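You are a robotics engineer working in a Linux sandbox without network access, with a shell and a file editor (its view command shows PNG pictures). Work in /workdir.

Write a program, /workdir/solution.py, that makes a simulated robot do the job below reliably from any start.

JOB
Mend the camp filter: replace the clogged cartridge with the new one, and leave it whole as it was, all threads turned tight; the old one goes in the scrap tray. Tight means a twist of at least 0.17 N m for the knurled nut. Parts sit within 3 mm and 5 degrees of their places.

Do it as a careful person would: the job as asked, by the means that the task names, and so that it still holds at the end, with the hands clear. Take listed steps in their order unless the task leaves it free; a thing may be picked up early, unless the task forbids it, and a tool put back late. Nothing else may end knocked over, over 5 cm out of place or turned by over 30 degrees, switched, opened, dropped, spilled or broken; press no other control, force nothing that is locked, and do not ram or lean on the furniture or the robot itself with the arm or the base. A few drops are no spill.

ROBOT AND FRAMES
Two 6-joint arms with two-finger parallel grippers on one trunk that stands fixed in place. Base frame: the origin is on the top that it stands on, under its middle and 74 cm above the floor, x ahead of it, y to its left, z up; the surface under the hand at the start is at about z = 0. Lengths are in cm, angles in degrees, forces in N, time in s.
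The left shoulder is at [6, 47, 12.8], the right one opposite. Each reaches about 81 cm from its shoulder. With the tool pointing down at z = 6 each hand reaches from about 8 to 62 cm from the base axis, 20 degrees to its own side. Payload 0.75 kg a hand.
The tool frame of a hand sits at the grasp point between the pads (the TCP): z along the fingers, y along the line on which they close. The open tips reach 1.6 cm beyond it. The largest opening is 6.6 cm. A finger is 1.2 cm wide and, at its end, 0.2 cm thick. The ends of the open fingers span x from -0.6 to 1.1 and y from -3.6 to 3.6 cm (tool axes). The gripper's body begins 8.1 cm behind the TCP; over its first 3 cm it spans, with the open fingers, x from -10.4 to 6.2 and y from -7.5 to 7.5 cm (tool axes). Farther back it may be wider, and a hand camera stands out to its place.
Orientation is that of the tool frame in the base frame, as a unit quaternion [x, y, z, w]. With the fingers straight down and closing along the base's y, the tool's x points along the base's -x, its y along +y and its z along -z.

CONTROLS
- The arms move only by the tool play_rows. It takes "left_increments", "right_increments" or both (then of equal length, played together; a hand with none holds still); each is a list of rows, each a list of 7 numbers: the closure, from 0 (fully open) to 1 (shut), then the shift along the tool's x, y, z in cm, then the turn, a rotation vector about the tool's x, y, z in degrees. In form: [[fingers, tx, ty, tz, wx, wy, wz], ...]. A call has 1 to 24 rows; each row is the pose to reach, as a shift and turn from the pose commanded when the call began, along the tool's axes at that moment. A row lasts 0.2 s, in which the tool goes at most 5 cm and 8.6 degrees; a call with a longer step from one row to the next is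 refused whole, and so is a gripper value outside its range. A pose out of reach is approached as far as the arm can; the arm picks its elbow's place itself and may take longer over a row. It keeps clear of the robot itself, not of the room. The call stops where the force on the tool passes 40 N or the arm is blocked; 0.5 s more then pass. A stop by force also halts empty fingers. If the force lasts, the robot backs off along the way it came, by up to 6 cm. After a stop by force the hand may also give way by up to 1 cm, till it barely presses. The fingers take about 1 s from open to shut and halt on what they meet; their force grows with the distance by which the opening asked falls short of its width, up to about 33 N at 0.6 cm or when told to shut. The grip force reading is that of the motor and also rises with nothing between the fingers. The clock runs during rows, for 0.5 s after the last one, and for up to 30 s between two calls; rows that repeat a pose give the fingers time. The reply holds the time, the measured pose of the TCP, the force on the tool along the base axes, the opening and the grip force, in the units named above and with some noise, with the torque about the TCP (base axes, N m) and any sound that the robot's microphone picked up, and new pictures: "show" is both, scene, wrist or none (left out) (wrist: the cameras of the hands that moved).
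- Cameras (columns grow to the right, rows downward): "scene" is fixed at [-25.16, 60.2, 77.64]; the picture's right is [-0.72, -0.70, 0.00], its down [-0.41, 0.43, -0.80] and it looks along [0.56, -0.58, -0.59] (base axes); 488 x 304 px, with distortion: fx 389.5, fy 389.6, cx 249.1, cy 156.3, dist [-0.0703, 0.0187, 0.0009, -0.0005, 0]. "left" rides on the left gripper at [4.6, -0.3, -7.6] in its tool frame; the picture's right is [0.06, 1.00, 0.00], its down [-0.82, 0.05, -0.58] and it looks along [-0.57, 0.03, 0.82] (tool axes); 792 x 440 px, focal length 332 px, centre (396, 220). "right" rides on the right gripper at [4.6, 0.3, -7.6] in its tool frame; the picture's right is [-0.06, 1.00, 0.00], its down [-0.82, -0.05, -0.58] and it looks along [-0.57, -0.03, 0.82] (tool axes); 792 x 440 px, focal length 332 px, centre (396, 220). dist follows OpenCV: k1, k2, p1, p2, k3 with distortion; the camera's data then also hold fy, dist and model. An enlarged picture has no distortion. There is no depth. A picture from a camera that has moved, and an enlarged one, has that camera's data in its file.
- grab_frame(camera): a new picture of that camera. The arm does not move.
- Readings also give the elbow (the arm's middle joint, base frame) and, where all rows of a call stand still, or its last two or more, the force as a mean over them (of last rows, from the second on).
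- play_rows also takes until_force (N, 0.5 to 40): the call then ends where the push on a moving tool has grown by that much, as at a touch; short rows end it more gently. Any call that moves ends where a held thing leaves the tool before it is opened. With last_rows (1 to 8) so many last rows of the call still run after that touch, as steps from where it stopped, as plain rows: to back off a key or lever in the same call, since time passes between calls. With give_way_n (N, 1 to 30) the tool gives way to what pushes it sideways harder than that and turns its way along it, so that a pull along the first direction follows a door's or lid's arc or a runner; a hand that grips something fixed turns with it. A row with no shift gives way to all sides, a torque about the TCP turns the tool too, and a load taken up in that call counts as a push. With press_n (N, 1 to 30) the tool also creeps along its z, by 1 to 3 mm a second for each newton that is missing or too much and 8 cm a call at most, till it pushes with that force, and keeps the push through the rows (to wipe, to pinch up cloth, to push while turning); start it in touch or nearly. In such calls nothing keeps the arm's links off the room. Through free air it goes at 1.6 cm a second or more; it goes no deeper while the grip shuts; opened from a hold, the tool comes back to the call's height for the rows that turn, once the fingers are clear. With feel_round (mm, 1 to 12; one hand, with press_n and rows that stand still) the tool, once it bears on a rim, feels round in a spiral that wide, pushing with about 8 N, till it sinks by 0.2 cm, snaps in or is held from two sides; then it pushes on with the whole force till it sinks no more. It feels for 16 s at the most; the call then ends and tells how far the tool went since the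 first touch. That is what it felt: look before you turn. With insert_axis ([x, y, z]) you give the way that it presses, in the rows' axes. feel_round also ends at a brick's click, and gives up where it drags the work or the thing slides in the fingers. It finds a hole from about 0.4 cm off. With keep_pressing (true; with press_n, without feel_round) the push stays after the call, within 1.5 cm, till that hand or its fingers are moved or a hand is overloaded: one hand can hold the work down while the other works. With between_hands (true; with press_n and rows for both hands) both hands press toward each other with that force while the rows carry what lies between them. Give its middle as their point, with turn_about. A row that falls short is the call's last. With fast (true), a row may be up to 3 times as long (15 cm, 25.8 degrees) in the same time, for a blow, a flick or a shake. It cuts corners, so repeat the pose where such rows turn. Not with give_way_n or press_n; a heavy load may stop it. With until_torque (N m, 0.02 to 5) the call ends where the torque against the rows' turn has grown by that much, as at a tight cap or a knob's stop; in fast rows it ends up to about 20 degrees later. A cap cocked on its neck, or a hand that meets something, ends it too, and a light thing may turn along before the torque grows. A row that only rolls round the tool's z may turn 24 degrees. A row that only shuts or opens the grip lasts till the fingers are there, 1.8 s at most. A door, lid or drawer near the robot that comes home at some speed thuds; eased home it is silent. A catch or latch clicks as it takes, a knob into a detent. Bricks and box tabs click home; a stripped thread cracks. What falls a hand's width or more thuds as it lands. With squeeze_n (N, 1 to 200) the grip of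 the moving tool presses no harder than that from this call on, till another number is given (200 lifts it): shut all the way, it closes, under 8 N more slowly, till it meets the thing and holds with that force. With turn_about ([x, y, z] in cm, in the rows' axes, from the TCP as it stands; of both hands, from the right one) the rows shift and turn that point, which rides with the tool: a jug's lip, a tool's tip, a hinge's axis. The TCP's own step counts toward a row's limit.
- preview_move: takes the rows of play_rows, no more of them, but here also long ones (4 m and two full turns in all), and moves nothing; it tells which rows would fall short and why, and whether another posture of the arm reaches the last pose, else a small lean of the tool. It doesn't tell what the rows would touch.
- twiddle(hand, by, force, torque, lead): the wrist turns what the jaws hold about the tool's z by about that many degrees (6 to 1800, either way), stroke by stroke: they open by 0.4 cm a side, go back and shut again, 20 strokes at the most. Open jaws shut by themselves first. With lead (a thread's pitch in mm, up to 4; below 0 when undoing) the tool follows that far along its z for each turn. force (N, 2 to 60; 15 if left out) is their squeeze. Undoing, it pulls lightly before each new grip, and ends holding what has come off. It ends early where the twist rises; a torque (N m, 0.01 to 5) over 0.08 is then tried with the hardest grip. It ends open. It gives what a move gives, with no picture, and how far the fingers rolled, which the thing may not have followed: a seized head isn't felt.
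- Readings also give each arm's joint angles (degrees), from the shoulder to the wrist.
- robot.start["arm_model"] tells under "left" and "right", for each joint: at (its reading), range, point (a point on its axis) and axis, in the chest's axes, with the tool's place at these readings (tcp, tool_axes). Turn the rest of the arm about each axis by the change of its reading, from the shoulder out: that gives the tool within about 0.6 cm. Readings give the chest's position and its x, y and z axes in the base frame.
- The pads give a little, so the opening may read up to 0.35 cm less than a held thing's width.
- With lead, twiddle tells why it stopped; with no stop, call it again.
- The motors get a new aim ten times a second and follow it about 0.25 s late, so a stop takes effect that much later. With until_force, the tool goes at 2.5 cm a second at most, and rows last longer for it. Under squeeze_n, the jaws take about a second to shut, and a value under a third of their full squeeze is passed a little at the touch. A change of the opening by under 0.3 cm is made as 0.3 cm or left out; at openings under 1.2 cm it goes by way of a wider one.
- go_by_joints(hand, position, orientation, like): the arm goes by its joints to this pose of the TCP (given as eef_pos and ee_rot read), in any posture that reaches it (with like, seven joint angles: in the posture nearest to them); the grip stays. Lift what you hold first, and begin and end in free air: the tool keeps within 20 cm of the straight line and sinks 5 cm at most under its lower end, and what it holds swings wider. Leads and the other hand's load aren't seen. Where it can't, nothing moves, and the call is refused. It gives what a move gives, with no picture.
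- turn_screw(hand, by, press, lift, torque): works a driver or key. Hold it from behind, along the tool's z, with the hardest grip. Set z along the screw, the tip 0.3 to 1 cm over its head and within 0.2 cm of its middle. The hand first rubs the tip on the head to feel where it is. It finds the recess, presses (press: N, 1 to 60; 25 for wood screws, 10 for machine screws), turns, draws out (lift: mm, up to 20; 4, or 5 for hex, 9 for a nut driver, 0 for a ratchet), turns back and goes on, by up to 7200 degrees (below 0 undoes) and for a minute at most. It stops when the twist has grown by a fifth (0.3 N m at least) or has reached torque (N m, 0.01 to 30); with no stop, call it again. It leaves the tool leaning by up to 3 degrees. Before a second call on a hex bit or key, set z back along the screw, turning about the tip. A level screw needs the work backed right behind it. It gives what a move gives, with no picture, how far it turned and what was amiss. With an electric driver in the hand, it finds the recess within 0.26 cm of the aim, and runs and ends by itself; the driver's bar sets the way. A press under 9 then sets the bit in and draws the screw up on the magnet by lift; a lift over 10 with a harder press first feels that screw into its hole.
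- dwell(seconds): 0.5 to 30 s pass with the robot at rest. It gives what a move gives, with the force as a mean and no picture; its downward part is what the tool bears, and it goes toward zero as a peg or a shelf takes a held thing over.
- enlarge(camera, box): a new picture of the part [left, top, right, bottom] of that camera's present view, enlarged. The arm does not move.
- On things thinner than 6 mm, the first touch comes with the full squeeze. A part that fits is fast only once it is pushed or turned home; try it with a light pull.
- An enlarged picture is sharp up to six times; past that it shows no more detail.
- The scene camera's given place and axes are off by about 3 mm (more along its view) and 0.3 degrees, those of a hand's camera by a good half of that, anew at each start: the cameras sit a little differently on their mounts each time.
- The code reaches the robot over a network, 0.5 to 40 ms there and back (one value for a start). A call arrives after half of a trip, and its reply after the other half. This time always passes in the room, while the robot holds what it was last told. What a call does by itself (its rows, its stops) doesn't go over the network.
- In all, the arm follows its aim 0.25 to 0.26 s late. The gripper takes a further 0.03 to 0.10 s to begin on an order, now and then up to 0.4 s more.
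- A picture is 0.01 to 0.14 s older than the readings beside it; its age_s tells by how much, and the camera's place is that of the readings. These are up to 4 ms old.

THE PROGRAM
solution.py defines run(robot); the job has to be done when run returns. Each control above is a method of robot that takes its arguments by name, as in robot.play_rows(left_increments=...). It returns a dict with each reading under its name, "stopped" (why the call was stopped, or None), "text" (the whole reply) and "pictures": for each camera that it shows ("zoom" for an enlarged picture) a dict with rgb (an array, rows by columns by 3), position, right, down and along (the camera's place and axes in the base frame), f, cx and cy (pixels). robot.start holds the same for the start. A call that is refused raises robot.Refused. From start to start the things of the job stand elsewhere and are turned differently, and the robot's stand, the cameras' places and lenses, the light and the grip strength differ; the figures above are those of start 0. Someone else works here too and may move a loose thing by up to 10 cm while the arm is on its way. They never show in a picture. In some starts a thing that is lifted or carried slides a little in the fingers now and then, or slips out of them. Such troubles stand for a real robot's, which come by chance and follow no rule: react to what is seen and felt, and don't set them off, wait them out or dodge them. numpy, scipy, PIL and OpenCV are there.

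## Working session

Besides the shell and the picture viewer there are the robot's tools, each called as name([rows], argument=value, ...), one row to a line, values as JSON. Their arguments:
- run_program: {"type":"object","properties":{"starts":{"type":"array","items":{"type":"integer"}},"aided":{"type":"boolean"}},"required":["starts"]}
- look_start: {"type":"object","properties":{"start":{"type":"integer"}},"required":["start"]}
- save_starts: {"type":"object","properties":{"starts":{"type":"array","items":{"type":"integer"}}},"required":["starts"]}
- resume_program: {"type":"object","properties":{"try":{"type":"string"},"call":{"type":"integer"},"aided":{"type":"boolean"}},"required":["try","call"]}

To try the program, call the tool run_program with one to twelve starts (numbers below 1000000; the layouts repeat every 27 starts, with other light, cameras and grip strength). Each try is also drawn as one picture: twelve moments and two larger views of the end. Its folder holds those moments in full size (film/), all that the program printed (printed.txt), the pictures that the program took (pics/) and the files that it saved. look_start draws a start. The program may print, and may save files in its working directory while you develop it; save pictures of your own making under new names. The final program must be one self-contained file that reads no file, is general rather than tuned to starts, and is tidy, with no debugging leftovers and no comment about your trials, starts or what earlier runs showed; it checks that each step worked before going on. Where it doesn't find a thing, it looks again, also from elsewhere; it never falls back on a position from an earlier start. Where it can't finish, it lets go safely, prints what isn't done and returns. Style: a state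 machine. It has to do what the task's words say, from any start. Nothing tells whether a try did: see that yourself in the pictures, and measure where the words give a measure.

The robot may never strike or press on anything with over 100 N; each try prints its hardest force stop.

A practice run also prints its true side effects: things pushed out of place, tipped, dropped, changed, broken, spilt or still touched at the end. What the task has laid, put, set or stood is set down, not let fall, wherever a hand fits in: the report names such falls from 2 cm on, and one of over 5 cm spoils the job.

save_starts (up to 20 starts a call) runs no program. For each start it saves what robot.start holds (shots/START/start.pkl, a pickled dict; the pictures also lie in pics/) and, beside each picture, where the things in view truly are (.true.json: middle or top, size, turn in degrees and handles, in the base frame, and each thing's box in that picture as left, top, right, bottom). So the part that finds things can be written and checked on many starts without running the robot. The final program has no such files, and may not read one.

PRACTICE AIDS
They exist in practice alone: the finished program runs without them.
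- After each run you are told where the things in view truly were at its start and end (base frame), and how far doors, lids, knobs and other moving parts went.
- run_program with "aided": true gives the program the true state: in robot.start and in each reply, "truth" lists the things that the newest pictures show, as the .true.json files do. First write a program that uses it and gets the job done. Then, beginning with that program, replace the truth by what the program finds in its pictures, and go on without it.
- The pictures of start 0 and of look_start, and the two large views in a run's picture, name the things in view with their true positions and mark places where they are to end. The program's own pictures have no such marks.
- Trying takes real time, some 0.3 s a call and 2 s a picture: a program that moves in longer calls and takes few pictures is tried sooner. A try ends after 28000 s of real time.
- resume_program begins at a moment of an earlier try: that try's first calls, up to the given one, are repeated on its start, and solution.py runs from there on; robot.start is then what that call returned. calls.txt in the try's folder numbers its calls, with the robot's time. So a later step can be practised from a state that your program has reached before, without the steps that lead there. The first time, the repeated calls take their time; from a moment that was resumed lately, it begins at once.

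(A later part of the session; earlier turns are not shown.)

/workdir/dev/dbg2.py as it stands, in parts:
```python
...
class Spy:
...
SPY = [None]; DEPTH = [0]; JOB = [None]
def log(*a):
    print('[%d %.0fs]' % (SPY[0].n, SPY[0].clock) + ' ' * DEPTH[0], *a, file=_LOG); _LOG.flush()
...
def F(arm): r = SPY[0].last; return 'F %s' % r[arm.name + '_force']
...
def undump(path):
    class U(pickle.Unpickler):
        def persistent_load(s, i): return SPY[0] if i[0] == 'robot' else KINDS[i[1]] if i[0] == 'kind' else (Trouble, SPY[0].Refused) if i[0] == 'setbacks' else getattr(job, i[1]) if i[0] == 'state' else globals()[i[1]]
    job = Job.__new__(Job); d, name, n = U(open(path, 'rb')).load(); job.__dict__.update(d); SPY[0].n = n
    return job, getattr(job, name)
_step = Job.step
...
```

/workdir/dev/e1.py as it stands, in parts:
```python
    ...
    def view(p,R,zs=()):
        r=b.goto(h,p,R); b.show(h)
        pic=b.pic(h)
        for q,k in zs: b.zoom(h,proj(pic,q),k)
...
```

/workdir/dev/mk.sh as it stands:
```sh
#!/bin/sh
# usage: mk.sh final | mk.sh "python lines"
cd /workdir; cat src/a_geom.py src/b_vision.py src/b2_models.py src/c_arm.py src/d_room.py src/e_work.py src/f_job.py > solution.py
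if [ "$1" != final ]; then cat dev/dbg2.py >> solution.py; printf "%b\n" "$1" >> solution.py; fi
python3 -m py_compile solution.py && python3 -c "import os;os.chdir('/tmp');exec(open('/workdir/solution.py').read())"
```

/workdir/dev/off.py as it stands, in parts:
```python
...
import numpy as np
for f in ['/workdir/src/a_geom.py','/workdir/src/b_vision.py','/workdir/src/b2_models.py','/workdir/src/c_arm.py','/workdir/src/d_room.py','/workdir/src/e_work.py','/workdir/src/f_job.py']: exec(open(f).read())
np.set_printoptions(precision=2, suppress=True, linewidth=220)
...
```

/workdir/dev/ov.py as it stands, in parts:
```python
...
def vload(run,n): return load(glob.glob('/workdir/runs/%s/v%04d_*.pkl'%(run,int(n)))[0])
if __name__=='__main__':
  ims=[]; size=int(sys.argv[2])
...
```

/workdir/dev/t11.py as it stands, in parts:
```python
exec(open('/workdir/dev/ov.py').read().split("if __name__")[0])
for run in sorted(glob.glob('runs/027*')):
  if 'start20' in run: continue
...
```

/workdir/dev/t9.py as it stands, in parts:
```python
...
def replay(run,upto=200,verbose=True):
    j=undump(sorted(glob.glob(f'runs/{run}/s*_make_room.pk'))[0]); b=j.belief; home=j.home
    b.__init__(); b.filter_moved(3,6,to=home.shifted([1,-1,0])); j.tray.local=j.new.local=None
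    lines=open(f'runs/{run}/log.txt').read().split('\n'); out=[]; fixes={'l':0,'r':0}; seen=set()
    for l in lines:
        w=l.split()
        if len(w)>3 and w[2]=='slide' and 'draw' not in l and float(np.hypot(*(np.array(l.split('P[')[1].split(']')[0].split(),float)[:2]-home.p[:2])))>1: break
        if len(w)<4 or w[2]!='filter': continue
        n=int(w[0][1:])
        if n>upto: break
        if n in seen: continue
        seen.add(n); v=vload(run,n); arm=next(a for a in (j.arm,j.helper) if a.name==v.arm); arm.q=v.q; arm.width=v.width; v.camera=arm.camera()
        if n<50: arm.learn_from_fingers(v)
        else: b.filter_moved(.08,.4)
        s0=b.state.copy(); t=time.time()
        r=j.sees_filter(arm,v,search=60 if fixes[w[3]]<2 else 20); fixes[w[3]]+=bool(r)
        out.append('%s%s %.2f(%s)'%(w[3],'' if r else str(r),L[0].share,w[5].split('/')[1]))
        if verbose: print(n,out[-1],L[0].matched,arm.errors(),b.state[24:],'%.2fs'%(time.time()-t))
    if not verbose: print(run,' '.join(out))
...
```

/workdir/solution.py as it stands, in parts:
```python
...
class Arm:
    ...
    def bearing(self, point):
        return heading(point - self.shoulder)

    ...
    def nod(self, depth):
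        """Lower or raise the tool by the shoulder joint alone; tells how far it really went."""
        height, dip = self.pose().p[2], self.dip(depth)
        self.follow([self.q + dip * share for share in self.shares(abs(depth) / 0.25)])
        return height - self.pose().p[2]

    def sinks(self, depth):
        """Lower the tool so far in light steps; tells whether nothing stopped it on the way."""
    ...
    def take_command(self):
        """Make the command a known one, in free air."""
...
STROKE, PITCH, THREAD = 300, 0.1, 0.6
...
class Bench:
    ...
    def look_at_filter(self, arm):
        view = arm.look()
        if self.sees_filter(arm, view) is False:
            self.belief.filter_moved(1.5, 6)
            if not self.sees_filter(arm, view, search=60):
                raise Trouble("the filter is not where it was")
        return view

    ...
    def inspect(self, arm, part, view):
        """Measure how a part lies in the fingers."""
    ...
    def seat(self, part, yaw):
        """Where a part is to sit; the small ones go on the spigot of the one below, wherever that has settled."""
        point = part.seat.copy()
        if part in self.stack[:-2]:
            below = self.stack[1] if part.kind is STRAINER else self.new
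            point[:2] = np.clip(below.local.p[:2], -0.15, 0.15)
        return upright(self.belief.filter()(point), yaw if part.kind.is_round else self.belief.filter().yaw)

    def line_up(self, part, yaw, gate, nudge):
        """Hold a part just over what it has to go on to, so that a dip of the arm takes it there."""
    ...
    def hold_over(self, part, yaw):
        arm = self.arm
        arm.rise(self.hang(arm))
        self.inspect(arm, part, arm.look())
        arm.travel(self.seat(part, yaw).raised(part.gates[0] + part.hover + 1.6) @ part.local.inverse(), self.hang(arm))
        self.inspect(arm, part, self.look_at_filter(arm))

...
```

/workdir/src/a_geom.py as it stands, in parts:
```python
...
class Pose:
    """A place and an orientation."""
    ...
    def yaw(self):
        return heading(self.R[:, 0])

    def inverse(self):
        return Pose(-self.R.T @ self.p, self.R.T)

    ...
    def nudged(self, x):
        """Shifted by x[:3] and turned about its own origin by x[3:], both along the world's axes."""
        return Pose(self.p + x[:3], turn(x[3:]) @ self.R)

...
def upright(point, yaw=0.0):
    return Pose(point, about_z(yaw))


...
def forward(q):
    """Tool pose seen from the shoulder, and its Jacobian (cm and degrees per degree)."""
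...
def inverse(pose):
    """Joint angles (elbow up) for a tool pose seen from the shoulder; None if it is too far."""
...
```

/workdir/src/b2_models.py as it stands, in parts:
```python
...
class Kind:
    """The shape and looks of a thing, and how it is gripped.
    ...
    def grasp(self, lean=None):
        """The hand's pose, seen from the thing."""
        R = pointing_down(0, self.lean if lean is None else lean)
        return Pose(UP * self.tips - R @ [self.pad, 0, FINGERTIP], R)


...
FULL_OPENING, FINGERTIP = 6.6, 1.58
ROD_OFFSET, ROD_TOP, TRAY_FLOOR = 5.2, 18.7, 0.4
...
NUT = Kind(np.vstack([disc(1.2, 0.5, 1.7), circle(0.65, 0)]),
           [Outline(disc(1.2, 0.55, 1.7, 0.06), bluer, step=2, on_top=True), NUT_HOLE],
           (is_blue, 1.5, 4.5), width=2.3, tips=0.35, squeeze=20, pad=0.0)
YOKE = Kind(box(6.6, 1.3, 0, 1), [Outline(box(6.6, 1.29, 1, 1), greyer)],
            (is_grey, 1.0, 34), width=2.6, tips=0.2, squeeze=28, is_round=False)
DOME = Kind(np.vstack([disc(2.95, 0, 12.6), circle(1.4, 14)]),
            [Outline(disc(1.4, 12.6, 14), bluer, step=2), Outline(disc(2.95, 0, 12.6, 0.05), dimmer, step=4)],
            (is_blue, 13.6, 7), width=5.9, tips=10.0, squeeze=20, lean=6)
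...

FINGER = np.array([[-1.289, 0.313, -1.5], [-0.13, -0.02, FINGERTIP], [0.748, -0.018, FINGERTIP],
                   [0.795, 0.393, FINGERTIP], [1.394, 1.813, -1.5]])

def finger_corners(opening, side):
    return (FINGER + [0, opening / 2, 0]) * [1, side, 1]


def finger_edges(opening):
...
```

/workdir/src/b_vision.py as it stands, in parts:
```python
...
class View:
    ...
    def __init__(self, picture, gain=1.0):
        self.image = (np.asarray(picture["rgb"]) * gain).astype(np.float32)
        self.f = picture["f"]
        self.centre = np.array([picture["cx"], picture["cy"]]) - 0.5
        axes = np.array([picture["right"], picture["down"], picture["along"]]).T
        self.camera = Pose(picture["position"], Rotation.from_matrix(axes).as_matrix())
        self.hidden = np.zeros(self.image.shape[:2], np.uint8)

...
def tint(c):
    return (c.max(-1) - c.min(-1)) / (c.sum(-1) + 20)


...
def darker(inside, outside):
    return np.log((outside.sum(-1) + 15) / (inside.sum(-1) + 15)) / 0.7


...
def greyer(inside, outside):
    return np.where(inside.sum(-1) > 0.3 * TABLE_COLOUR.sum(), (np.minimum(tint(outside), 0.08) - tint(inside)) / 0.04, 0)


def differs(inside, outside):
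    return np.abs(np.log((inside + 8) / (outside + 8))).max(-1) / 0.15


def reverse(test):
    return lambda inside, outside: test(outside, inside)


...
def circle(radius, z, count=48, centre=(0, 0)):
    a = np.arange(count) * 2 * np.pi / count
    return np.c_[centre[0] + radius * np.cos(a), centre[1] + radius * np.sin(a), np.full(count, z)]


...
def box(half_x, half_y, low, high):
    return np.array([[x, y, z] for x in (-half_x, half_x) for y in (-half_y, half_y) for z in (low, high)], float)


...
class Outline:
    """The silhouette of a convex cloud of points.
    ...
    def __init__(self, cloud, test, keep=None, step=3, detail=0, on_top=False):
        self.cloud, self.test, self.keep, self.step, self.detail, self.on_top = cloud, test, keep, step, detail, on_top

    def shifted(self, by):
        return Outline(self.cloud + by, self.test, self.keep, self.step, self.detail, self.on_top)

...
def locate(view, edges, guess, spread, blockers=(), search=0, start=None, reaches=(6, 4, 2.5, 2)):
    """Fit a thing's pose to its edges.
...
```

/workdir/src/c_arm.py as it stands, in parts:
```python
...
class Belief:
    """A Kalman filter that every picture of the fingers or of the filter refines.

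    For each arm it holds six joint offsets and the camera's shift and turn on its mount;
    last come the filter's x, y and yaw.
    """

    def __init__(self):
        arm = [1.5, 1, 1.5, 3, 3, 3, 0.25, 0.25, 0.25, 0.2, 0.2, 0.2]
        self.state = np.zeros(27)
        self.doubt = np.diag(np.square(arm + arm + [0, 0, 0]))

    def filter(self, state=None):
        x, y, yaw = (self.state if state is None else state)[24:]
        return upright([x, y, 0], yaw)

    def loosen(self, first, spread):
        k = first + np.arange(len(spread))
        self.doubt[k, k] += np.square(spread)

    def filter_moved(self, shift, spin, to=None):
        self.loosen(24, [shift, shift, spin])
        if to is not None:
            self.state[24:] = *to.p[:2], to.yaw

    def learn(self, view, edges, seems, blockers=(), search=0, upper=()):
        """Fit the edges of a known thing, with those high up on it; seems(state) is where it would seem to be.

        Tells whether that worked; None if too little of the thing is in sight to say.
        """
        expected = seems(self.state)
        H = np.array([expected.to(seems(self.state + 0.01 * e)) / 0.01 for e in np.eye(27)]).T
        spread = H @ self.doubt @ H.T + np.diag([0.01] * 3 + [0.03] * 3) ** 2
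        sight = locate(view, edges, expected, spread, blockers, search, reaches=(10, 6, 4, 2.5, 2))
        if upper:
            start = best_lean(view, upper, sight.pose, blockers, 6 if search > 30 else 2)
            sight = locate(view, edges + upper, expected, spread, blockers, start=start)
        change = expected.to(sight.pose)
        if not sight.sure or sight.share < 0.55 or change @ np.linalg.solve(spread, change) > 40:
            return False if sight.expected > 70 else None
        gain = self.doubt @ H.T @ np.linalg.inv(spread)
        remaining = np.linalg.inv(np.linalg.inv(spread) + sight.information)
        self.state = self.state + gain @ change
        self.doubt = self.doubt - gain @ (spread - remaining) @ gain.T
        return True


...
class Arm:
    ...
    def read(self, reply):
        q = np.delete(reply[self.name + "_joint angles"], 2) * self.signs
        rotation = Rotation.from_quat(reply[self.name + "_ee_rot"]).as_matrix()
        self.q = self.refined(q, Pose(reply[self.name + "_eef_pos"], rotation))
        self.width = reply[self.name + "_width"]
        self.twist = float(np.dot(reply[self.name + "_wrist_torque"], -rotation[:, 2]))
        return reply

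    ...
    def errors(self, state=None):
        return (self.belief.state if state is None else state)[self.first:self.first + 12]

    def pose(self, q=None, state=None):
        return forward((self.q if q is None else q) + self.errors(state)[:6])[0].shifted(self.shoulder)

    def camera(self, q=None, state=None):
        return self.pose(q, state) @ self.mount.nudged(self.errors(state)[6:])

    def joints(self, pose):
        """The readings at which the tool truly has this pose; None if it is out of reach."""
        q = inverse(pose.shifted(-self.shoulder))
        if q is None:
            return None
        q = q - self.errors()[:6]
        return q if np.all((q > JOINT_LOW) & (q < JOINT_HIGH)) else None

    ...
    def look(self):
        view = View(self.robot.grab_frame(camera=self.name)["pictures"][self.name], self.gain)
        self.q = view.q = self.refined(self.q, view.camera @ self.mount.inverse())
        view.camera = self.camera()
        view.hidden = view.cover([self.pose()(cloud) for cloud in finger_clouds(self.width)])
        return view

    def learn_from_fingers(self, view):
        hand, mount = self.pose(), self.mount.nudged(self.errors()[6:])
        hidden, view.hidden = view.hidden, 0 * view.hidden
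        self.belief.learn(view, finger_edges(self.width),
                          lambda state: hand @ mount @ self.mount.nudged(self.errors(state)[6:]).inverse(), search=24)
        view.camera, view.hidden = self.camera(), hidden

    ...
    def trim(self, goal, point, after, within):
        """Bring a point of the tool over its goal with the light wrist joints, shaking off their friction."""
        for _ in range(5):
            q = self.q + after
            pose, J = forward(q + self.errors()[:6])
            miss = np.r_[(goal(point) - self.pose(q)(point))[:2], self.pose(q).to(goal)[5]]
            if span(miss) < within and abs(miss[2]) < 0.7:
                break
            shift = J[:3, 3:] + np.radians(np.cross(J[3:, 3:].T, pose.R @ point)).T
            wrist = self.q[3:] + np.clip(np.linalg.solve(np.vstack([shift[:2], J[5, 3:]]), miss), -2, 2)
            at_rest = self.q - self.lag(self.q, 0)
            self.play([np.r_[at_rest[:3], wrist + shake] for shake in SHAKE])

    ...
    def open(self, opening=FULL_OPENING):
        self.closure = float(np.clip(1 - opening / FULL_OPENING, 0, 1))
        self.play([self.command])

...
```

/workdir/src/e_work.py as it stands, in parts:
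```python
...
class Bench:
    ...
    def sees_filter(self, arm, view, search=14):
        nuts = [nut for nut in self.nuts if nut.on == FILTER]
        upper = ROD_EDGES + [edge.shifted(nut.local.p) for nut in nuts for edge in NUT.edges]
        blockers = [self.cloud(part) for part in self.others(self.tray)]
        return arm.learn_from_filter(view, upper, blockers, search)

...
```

```bash
cd /workdir; cat > dev/sub.py <<'E'
def sub(f,a,b):
    f='/workdir/'+f; s=open(f).read(); assert s.count(a)==1,(f,a,s.count(a)); open(f,'w').write(s.replace(a,b))
def cut(f,a,b,new):
    f='/workdir/'+f; s=open(f).read(); assert s.count(a)==1,(f,a,s.count(a)); i=s.index(a); j=s.index(b,i) if b else len(s); open(f,'w').write(s[:i]+new+s[j:])
E
python3 - <<'E'
exec(open('dev/sub.py').read())
f='src/c_arm.py'
sub(f,'''    For each arm it holds six joint offsets and the camera's shift and turn on its mount;
    last come the filter's x, y and yaw.''','''    For each arm it holds six joint offsets, the camera's shift and turn on its mount, and the play of the last joint;
    last come the filter's x, y and yaw.''')
sub(f,'''0.2, 0.2, 0.2]
        self.state = np.zeros(27)''','''0.2, 0.2, 0.2, 1]
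        self.state = np.zeros(29)''')
sub(f,'state)[24:]','state)[26:]')
sub(f,'''        self.loosen(24, [shift, shift, spin])
        if to is not None:
            self.state[24:] =''','''        self.loosen(26, [shift, shift, spin])
        if to is not None:
            self.state[26:] =''')
sub(f,'''    def filter_moved(''','''    def forget(self, k, spread):
        self.state[k] = self.doubt[k] = self.doubt[:, k] = 0
        self.loosen(k, [spread])

    def filter_moved(''')
sub(f,'np.eye(27)','np.eye(29)')
sub(f,'else 12','else 13')
sub(f,'self.first + 12]','self.first + 13]')
sub(f,'''    def pose(self, q=None, state=None):
        return forward((self.q if q is None else q) + self.errors(state)[:6])[0].shifted(self.shoulder)

    def camera(self, q=None, state=None):
        return self.pose(q, state) @ self.mount.nudged(self.errors(state)[6:])
''','''    def offsets(self, state=None):
        errors = self.errors(state)
        return errors[:6] + np.eye(6)[5] * errors[12]

    def lens(self, state=None):
        return self.mount.nudged(self.errors(state)[6:12])

    def pose(self, q=None, state=None):
        return forward((self.q if q is None else q) + self.offsets(state))[0].shifted(self.shoulder)

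    def camera(self, q=None, state=None):
        return self.pose(q, state) @ self.lens(state)
''')
sub(f,'q = q - self.errors()[:6]','q = q - self.offsets()')
sub(f,'forward(q + self.errors()[:6])','forward(q + self.offsets())')
sub(f,'''        view.camera = self.camera()
        view.hidden =''','''        self.belief.forget(self.first + 12, 1)
        view.camera = self.camera()
        view.hidden =''')
sub(f,'''        hand, mount = self.pose(), self.mount.nudged(self.errors()[6:])
        hidden, view.hidden = view.hidden, 0 * view.hidden
        self.belief.learn(view, finger_edges(self.width),
                          lambda state: hand @ mount @ self.mount.nudged(self.errors(state)[6:]).inverse(), search=24)''','''        camera, hidden, view.hidden = self.camera(), view.hidden, 0 * view.hidden
        self.belief.learn(view, finger_edges(self.width), lambda state: camera @ self.lens(state).inverse(), search=24)''')
sub('dev/dbg2.py','state[24:]','state[26:]')
f='src/b2_models.py'
sub(f,'''YOKE = Kind(box(6.6, 1.3, 0, 1), [Outline(box(6.6, 1.29, 1, 1), greyer)],
''','''YOKE = Kind(box(6.6, 1.3, 0, 1),
            [Outline(box(6.6, 1.29, 1, 1), plainer)]
            + [Outline(circle(0.4, 1, centre=(x, 0)), shadier, step=1.5, detail=15) for x in (-ROD_OFFSET, ROD_OFFSET)],
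''')
sub('src/b_vision.py','''def reverse(test):''','''def plainer(inside, outside):
    return np.where(tint(inside) < 0.05, np.maximum(greyer(inside, outside), 0.7 * differs(inside, outside)), 0)


def shadier(inside, outside):
    return 4 * darker(inside, outside)


def reverse(test):''')
E
cat > dev/t12.py <<'E'
exec(open('/workdir/dev/ov.py').read().split("if __name__")[0])
_loc=locate
def replay(run,dx):
    global FINGER
    FINGER=F0+[dx,0,0]
    j=undump(sorted(glob.glob(f'runs/{run}/s*_make_room.pk'))[0]); b=j.belief; home=j.home
    b.__init__(); b.filter_moved(3,6,to=home.shifted([1,-1,0])); j.tray.local=j.new.local=None; j.helper.first=13
    lines=open(f'runs/{run}/log.txt').read().split('\n'); fixes={'l':0,'r':0}; seen=set(); arm=j.arm
    for l in lines:
        w=l.split()
        if len(w)<4 or w[2]!='filter': continue
        n=int(w[0][1:])
        if n>49: break
        v=vload(run,n); a=next(a for a in (j.arm,j.helper) if a.name==v.arm); a.q=v.q; a.width=v.width; b.forget(a.first+12,1); v.camera=a.camera()
        a.learn_from_fingers(v); fixes[w[3]]+=bool(j.sees_filter(a,v,search=60 if fixes[w[3]]<2 else 20))
    b.forget(12,1); res=[]
    for which in (0,1):
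        k=[i for i,l in enumerate(lines) if 'unscrew' in l][which]; ns=[]
        for l in lines[k+1:]:
            w=l.split()
            if w[2]=='shut': break
            if w[2]=='filter' and int(w[0][1:]) not in ns: ns.append(int(w[0][1:]))
        v0=vload(run,ns[-1]); F=upright([*v0.filter[:2],0],v0.filter[2]); nut=j.nuts[which]; A=[];B=[]
        for n in ns[1:]:
            v=vload(run,n); v.camera=arm.camera(v.q)
            s=locate(v,NUT.edges,F@Pose(nut.seat),[1,1,.3,.05,.05,.05],search=40); R=arm.pose(v.q).R
            A.append(np.c_[np.eye(2),-R[:2,:2]]); B.append(s.pose.p[:2])
        x,r,*_=np.linalg.lstsq(np.vstack(A),np.concatenate(B),rcond=None); res.append('e %s rms %.3f z %.2f'%(x[2:],np.sqrt(r[0]/6),s.pose.p[2]))
    print(run,dx,res)
F0=FINGER.copy()
for r in sorted(glob.glob('runs/027*')): replay(r[5:],0)
E
python3 dev/t12.py
```

```text
027_start0 0 ['e [-0.14 -0.07] rms 0.017 z 18.16', 'e [-0.15 -0.08] rms 0.018 z 18.08']
027_start1 0 ['e [-0.14  0.04] rms 0.014 z 18.11', 'e [-0.15  0.04] rms 0.020 z 18.01']
027_start16 0 ['e [-0.04  0.03] rms 0.011 z 18.23', 'e [-0.04  0.03] rms 0.013 z 18.20']
027_start2 0 ['e [-0.09  0.08] rms 0.008 z 18.34', 'e [-0.09  0.09] rms 0.017 z 18.41']
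027_start20 0 ['e [-0.    0.07] rms 0.019 z 18.25', 'e [-0.03  0.11] rms 0.057 z 18.28']
027_start3 0 ['e [-0.09  0.08] rms 0.010 z 18.07', 'e [-0.1   0.08] rms 0.024 z 17.97']
027_start5 0 ['e [-0.09  0.05] rms 0.019 z 18.15', 'e [-0.1   0.06] rms 0.017 z 18.14']
027_start9 0 ['e [-0.03  0.04] rms 0.020 z 18.20', 'e [-0.04  0.05] rms 0.022 z 18.18']
```

```bash
cd /workdir; python3 - <<'E'
exec(open('dev/sub.py').read())
cut('src/b2_models.py','FINGER = np.array','def finger_corners','''FINGER = np.array([[-1.36, 0.313, -1.5], [-0.2, -0.02, FINGERTIP], [0.678, -0.018, FINGERTIP],
                   [0.725, 0.393, FINGERTIP], [1.324, 1.813, -1.5]])


''')
f='dev/dbg2.py'
sub(f,'''    return job, getattr(job, name)''','''    b = job.belief
    if len(b.state) == 27:
        k = list(range(12)) + list(range(13, 25)) + [26, 27, 28]; s = np.zeros(29); D = np.eye(29); s[k] = b.state; D[np.ix_(k, k)] = b.doubt; b.state, b.doubt = s, D
        for a in (job.arm, job.helper): a.first = 0 if a.name == 'right' else 13
    return job, getattr(job, name)''')
E
cat > dev/x1.py <<'E'

def experiment(job):
    arm, nut = job.arm, job.nuts[0]
    nut.on, nut.local = arm, Pose([-0.1, 0.03, 1.92], NUT.grasp().inverse().R); arm.closure = 1.0
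    arm.read(SPY[0].start); arm.take_command()
    yaw = arm.bearing(job.seat(nut, 0).p) + STROKE / 2
    job.hold_over(nut, yaw)
    for nudge in ([0,0,0],[0,-.1,0],[0,-.2,0],[0,.2,0],[.2,0,0],[-.2,0,0],[.1,-.1,0],[-.1,-.1,0],[0,-.3,0]):
        job.line_up(nut, yaw, nut.gates[0], np.array(nudge, float))
        arm.sinks(2); v = job.look_at_filter(arm); job.inspect(arm, nut, v)
        log('RESULT', nudge, 'nut-rod', job.pose(nut).p - job.seat(nut, 0).p, 'hand z %.2f' % arm.pose().p[2], 'true', [t['centre'] for t in SPY[0].truth['knurled nut']], SPY[0].truth.get('yoke bar', [{}])[0].get('centre'))
        arm.nod(-0.8)
def run(robot):
    SPY[0] = Spy(robot); job, state = undump('/workdir/runs/027_start5/' + sorted(f for f in os.listdir('/workdir/runs/027_start5') if 'start_nuts' in f)[0]); JOB[0] = job; SPY[0].n = 679
    try: experiment(job)
    except Exception: log(traceback.format_exc())
E
dev/mk.sh ""; cat dev/x1.py >> solution.py; ls runs/027_start5/*start_nuts*
```

```text
runs/027_start5/s0665_start_nuts.pk
runs/027_start5/s0737_start_nuts.pk
runs/027_start5/s0974_start_nuts.pk
runs/027_start5/s1224_start_nuts.pk
runs/027_start5/s1475_start_nuts.pk
```

resume_program(try="runs/027_start5", call=679, aided=true)

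```text
start 5: the program ran to its end; ended at 929 s after 89 calls; force stops 0; side effects: wf nut1 is still touched; picture: runs/028_start5/film.png
truly, at the start (base frame, cm): new cartridge middle [39.6, -26.6, 4.3], turned 10.0 degrees; carbon block middle [37.0, -10.0, 13.2], turned -90.0 degrees; strainer disc middle [37.0, -10.0, 14.5], turned -90.0 degrees; filter dome middle [37.0, -10.0, 10.0], turned -90.0 degrees; yoke bar middle [37.0, -10.0, 17.5], turned -90.0 degrees; knurled nut middle [37.0, -4.8, 18.8], turned -90.0 degrees; knurled nut middle [37.0, -15.2, 18.8], turned -90.0 degrees; clogged cartridge middle [37.0, -10.0, 8.1], turned -90.0 degrees; scrap top [38.0, 17.0, 0.4], turned -90.0 degrees; filter base middle [37.0, -10.0, 9.4], turned -90.0 degrees; scrap tray middle [38.0, 17.0, 1.3], turned -90.0 degrees
truly, at the end (base frame, cm): new cartridge middle [36.7, -11.3, 8.1], turned 95.0 degrees; carbon block middle [36.6, -11.3, 13.2], turned -94.0 degrees; strainer disc middle [36.6, -11.4, 14.5], turned -94.0 degrees; filter dome middle [36.7, -11.4, 10.0], turned -94.0 degrees; yoke bar middle [36.8, -11.3, 17.5], turned -94.0 degrees; knurled nut middle [37.6, -32.8, 0.9], turned -56.0 degrees; knurled nut middle [36.4, -16.5, 19.4], turned 130.0 degrees; clogged cartridge middle [38.0, 17.0, 4.7], turned -57.0 degrees; scrap top [38.0, 17.0, 0.4], turned -90.0 degrees; filter base middle [36.7, -11.3, 9.4], turned -94.0 degrees; filter leaflet middle [62.4, 10.5, 13.3], turned -87.0 degrees; scrap tray middle [38.0, 17.0, 1.3], turned -90.0 degrees
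```

```bash
cd /workdir; grep RESULT runs/028_start5/log.txt; ls runs | tail -20; wc -l src/*.py dev/*.py dev/*.sh
```

```text
[694 862s] RESULT [0, 0, 0] nut-rod [0.1  0.   0.67] hand z 20.56 true [[37.6, -32.8, 0.9], [36.2, -16.4, 19.4]] [36.7, -11.2, 17.5]
[703 871s] RESULT [0, -0.1, 0] nut-rod [0.09 0.01 0.65] hand z 20.58 true [[37.6, -32.8, 0.9], [36.2, -16.4, 19.4]] [36.7, -11.2, 17.5]
[712 878s] RESULT [0, -0.2, 0] nut-rod [0.08 0.02 0.64] hand z 20.57 true [[37.6, -32.8, 0.9], [36.2, -16.4, 19.4]] [36.6, -11.2, 17.5]
[723 889s] RESULT [0, 0.2, 0] nut-rod [0.08 0.39 0.76] hand z 20.70 true [[37.6, -32.8, 0.9], [36.2, -16.0, 19.6]] [36.6, -11.2, 17.5]
[733 900s] RESULT [0.2, 0, 0] nut-rod [0.14 0.03 0.63] hand z 20.67 true [[37.6, -32.8, 0.9], [36.4, -16.4, 19.4]] [36.7, -11.2, 17.5]
[741 906s] RESULT [-0.2, 0, 0] nut-rod [-0.16  0.14  0.74] hand z 20.79 true [[37.6, -32.8, 0.9], [36.1, -16.3, 19.6]] [36.7, -11.2, 17.5]
[750 913s] RESULT [0.1, -0.1, 0] nut-rod [0.14 0.02 0.67] hand z 20.69 true [[37.6, -32.8, 0.9], [36.4, -16.4, 19.4]] [36.7, -11.2, 17.5]
[758 920s] RESULT [-0.1, -0.1, 0] nut-rod [0.14 0.03 0.66] hand z 20.69 true [[37.6, -32.8, 0.9], [36.4, -16.4, 19.4]] [36.7, -11.2, 17.5]
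[767 927s] RESULT [0, -0.3, 0] nut-rod [0.09 0.02 0.66] hand z 20.68 true [[37.6, -32.8, 0.9], [36.4, -16.5, 19.4]] [36.8, -11.3, 17.5]
019_start0
019_start14
019_start20
019_start4
020_start4
021_start4
022_start4
023_start4
024_start0
025_start0
026_start0
027_start0
027_start1
027_start16
027_start2
027_start20
027_start3
027_start5
027_start9
028_start5
   151 src/a_geom.py
   116 src/b2_models.py
   333 src/b_vision.py
   308 src/c_arm.py
    60 src/d_room.py
   390 src/e_work.py
   283 src/f_job.py
    19 dev/an1.py
    37 dev/an2.py
    11 dev/an3.py
    36 dev/cal1.py
    72 dev/cal2.py
    34 dev/dbg.py
   122 dev/dbg2.py
    26 dev/e1.py
    19 dev/e10.py
    34 dev/e11.py
    31 dev/e2.py
    21 dev/e3.py
    16 dev/e4.py
    30 dev/e5.py
    50 dev/e6.py
    12 dev/e7.py
    20 dev/e8.py
    13 dev/e9.py
    11 dev/exp.py
    40 dev/fing0.py
    43 dev/fing1.py
    25 dev/kin0.py
    57 dev/lib0.py
    14 dev/mont.py
    46 dev/off.py
    18 dev/ov.py
    12 dev/p1.py
    19 dev/p2.py
    10 dev/p3.py
     9 dev/p4.py
     9 dev/p5.py
    10 dev/p6.py
     7 dev/p7.py
     8 dev/p8.py
    28 dev/pnp0.py
     8 dev/sh.py
     4 dev/sub.py
     7 dev/t1.py
     7 dev/t10.py
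    22 dev/t11.py
    31 dev/t12.py
    15 dev/t2.py
    14 dev/t3.py
    12 dev/t4.py
    21 dev/t5.py
    21 dev/t6.py
     8 dev/t7.py
    11 dev/t8.py
    26 dev/t9.py
    71 dev/vis0.py
    55 dev/x0.py
    16 dev/x1.py
     4 dev/lg.sh
     5 dev/mk.sh
  2968 total
```

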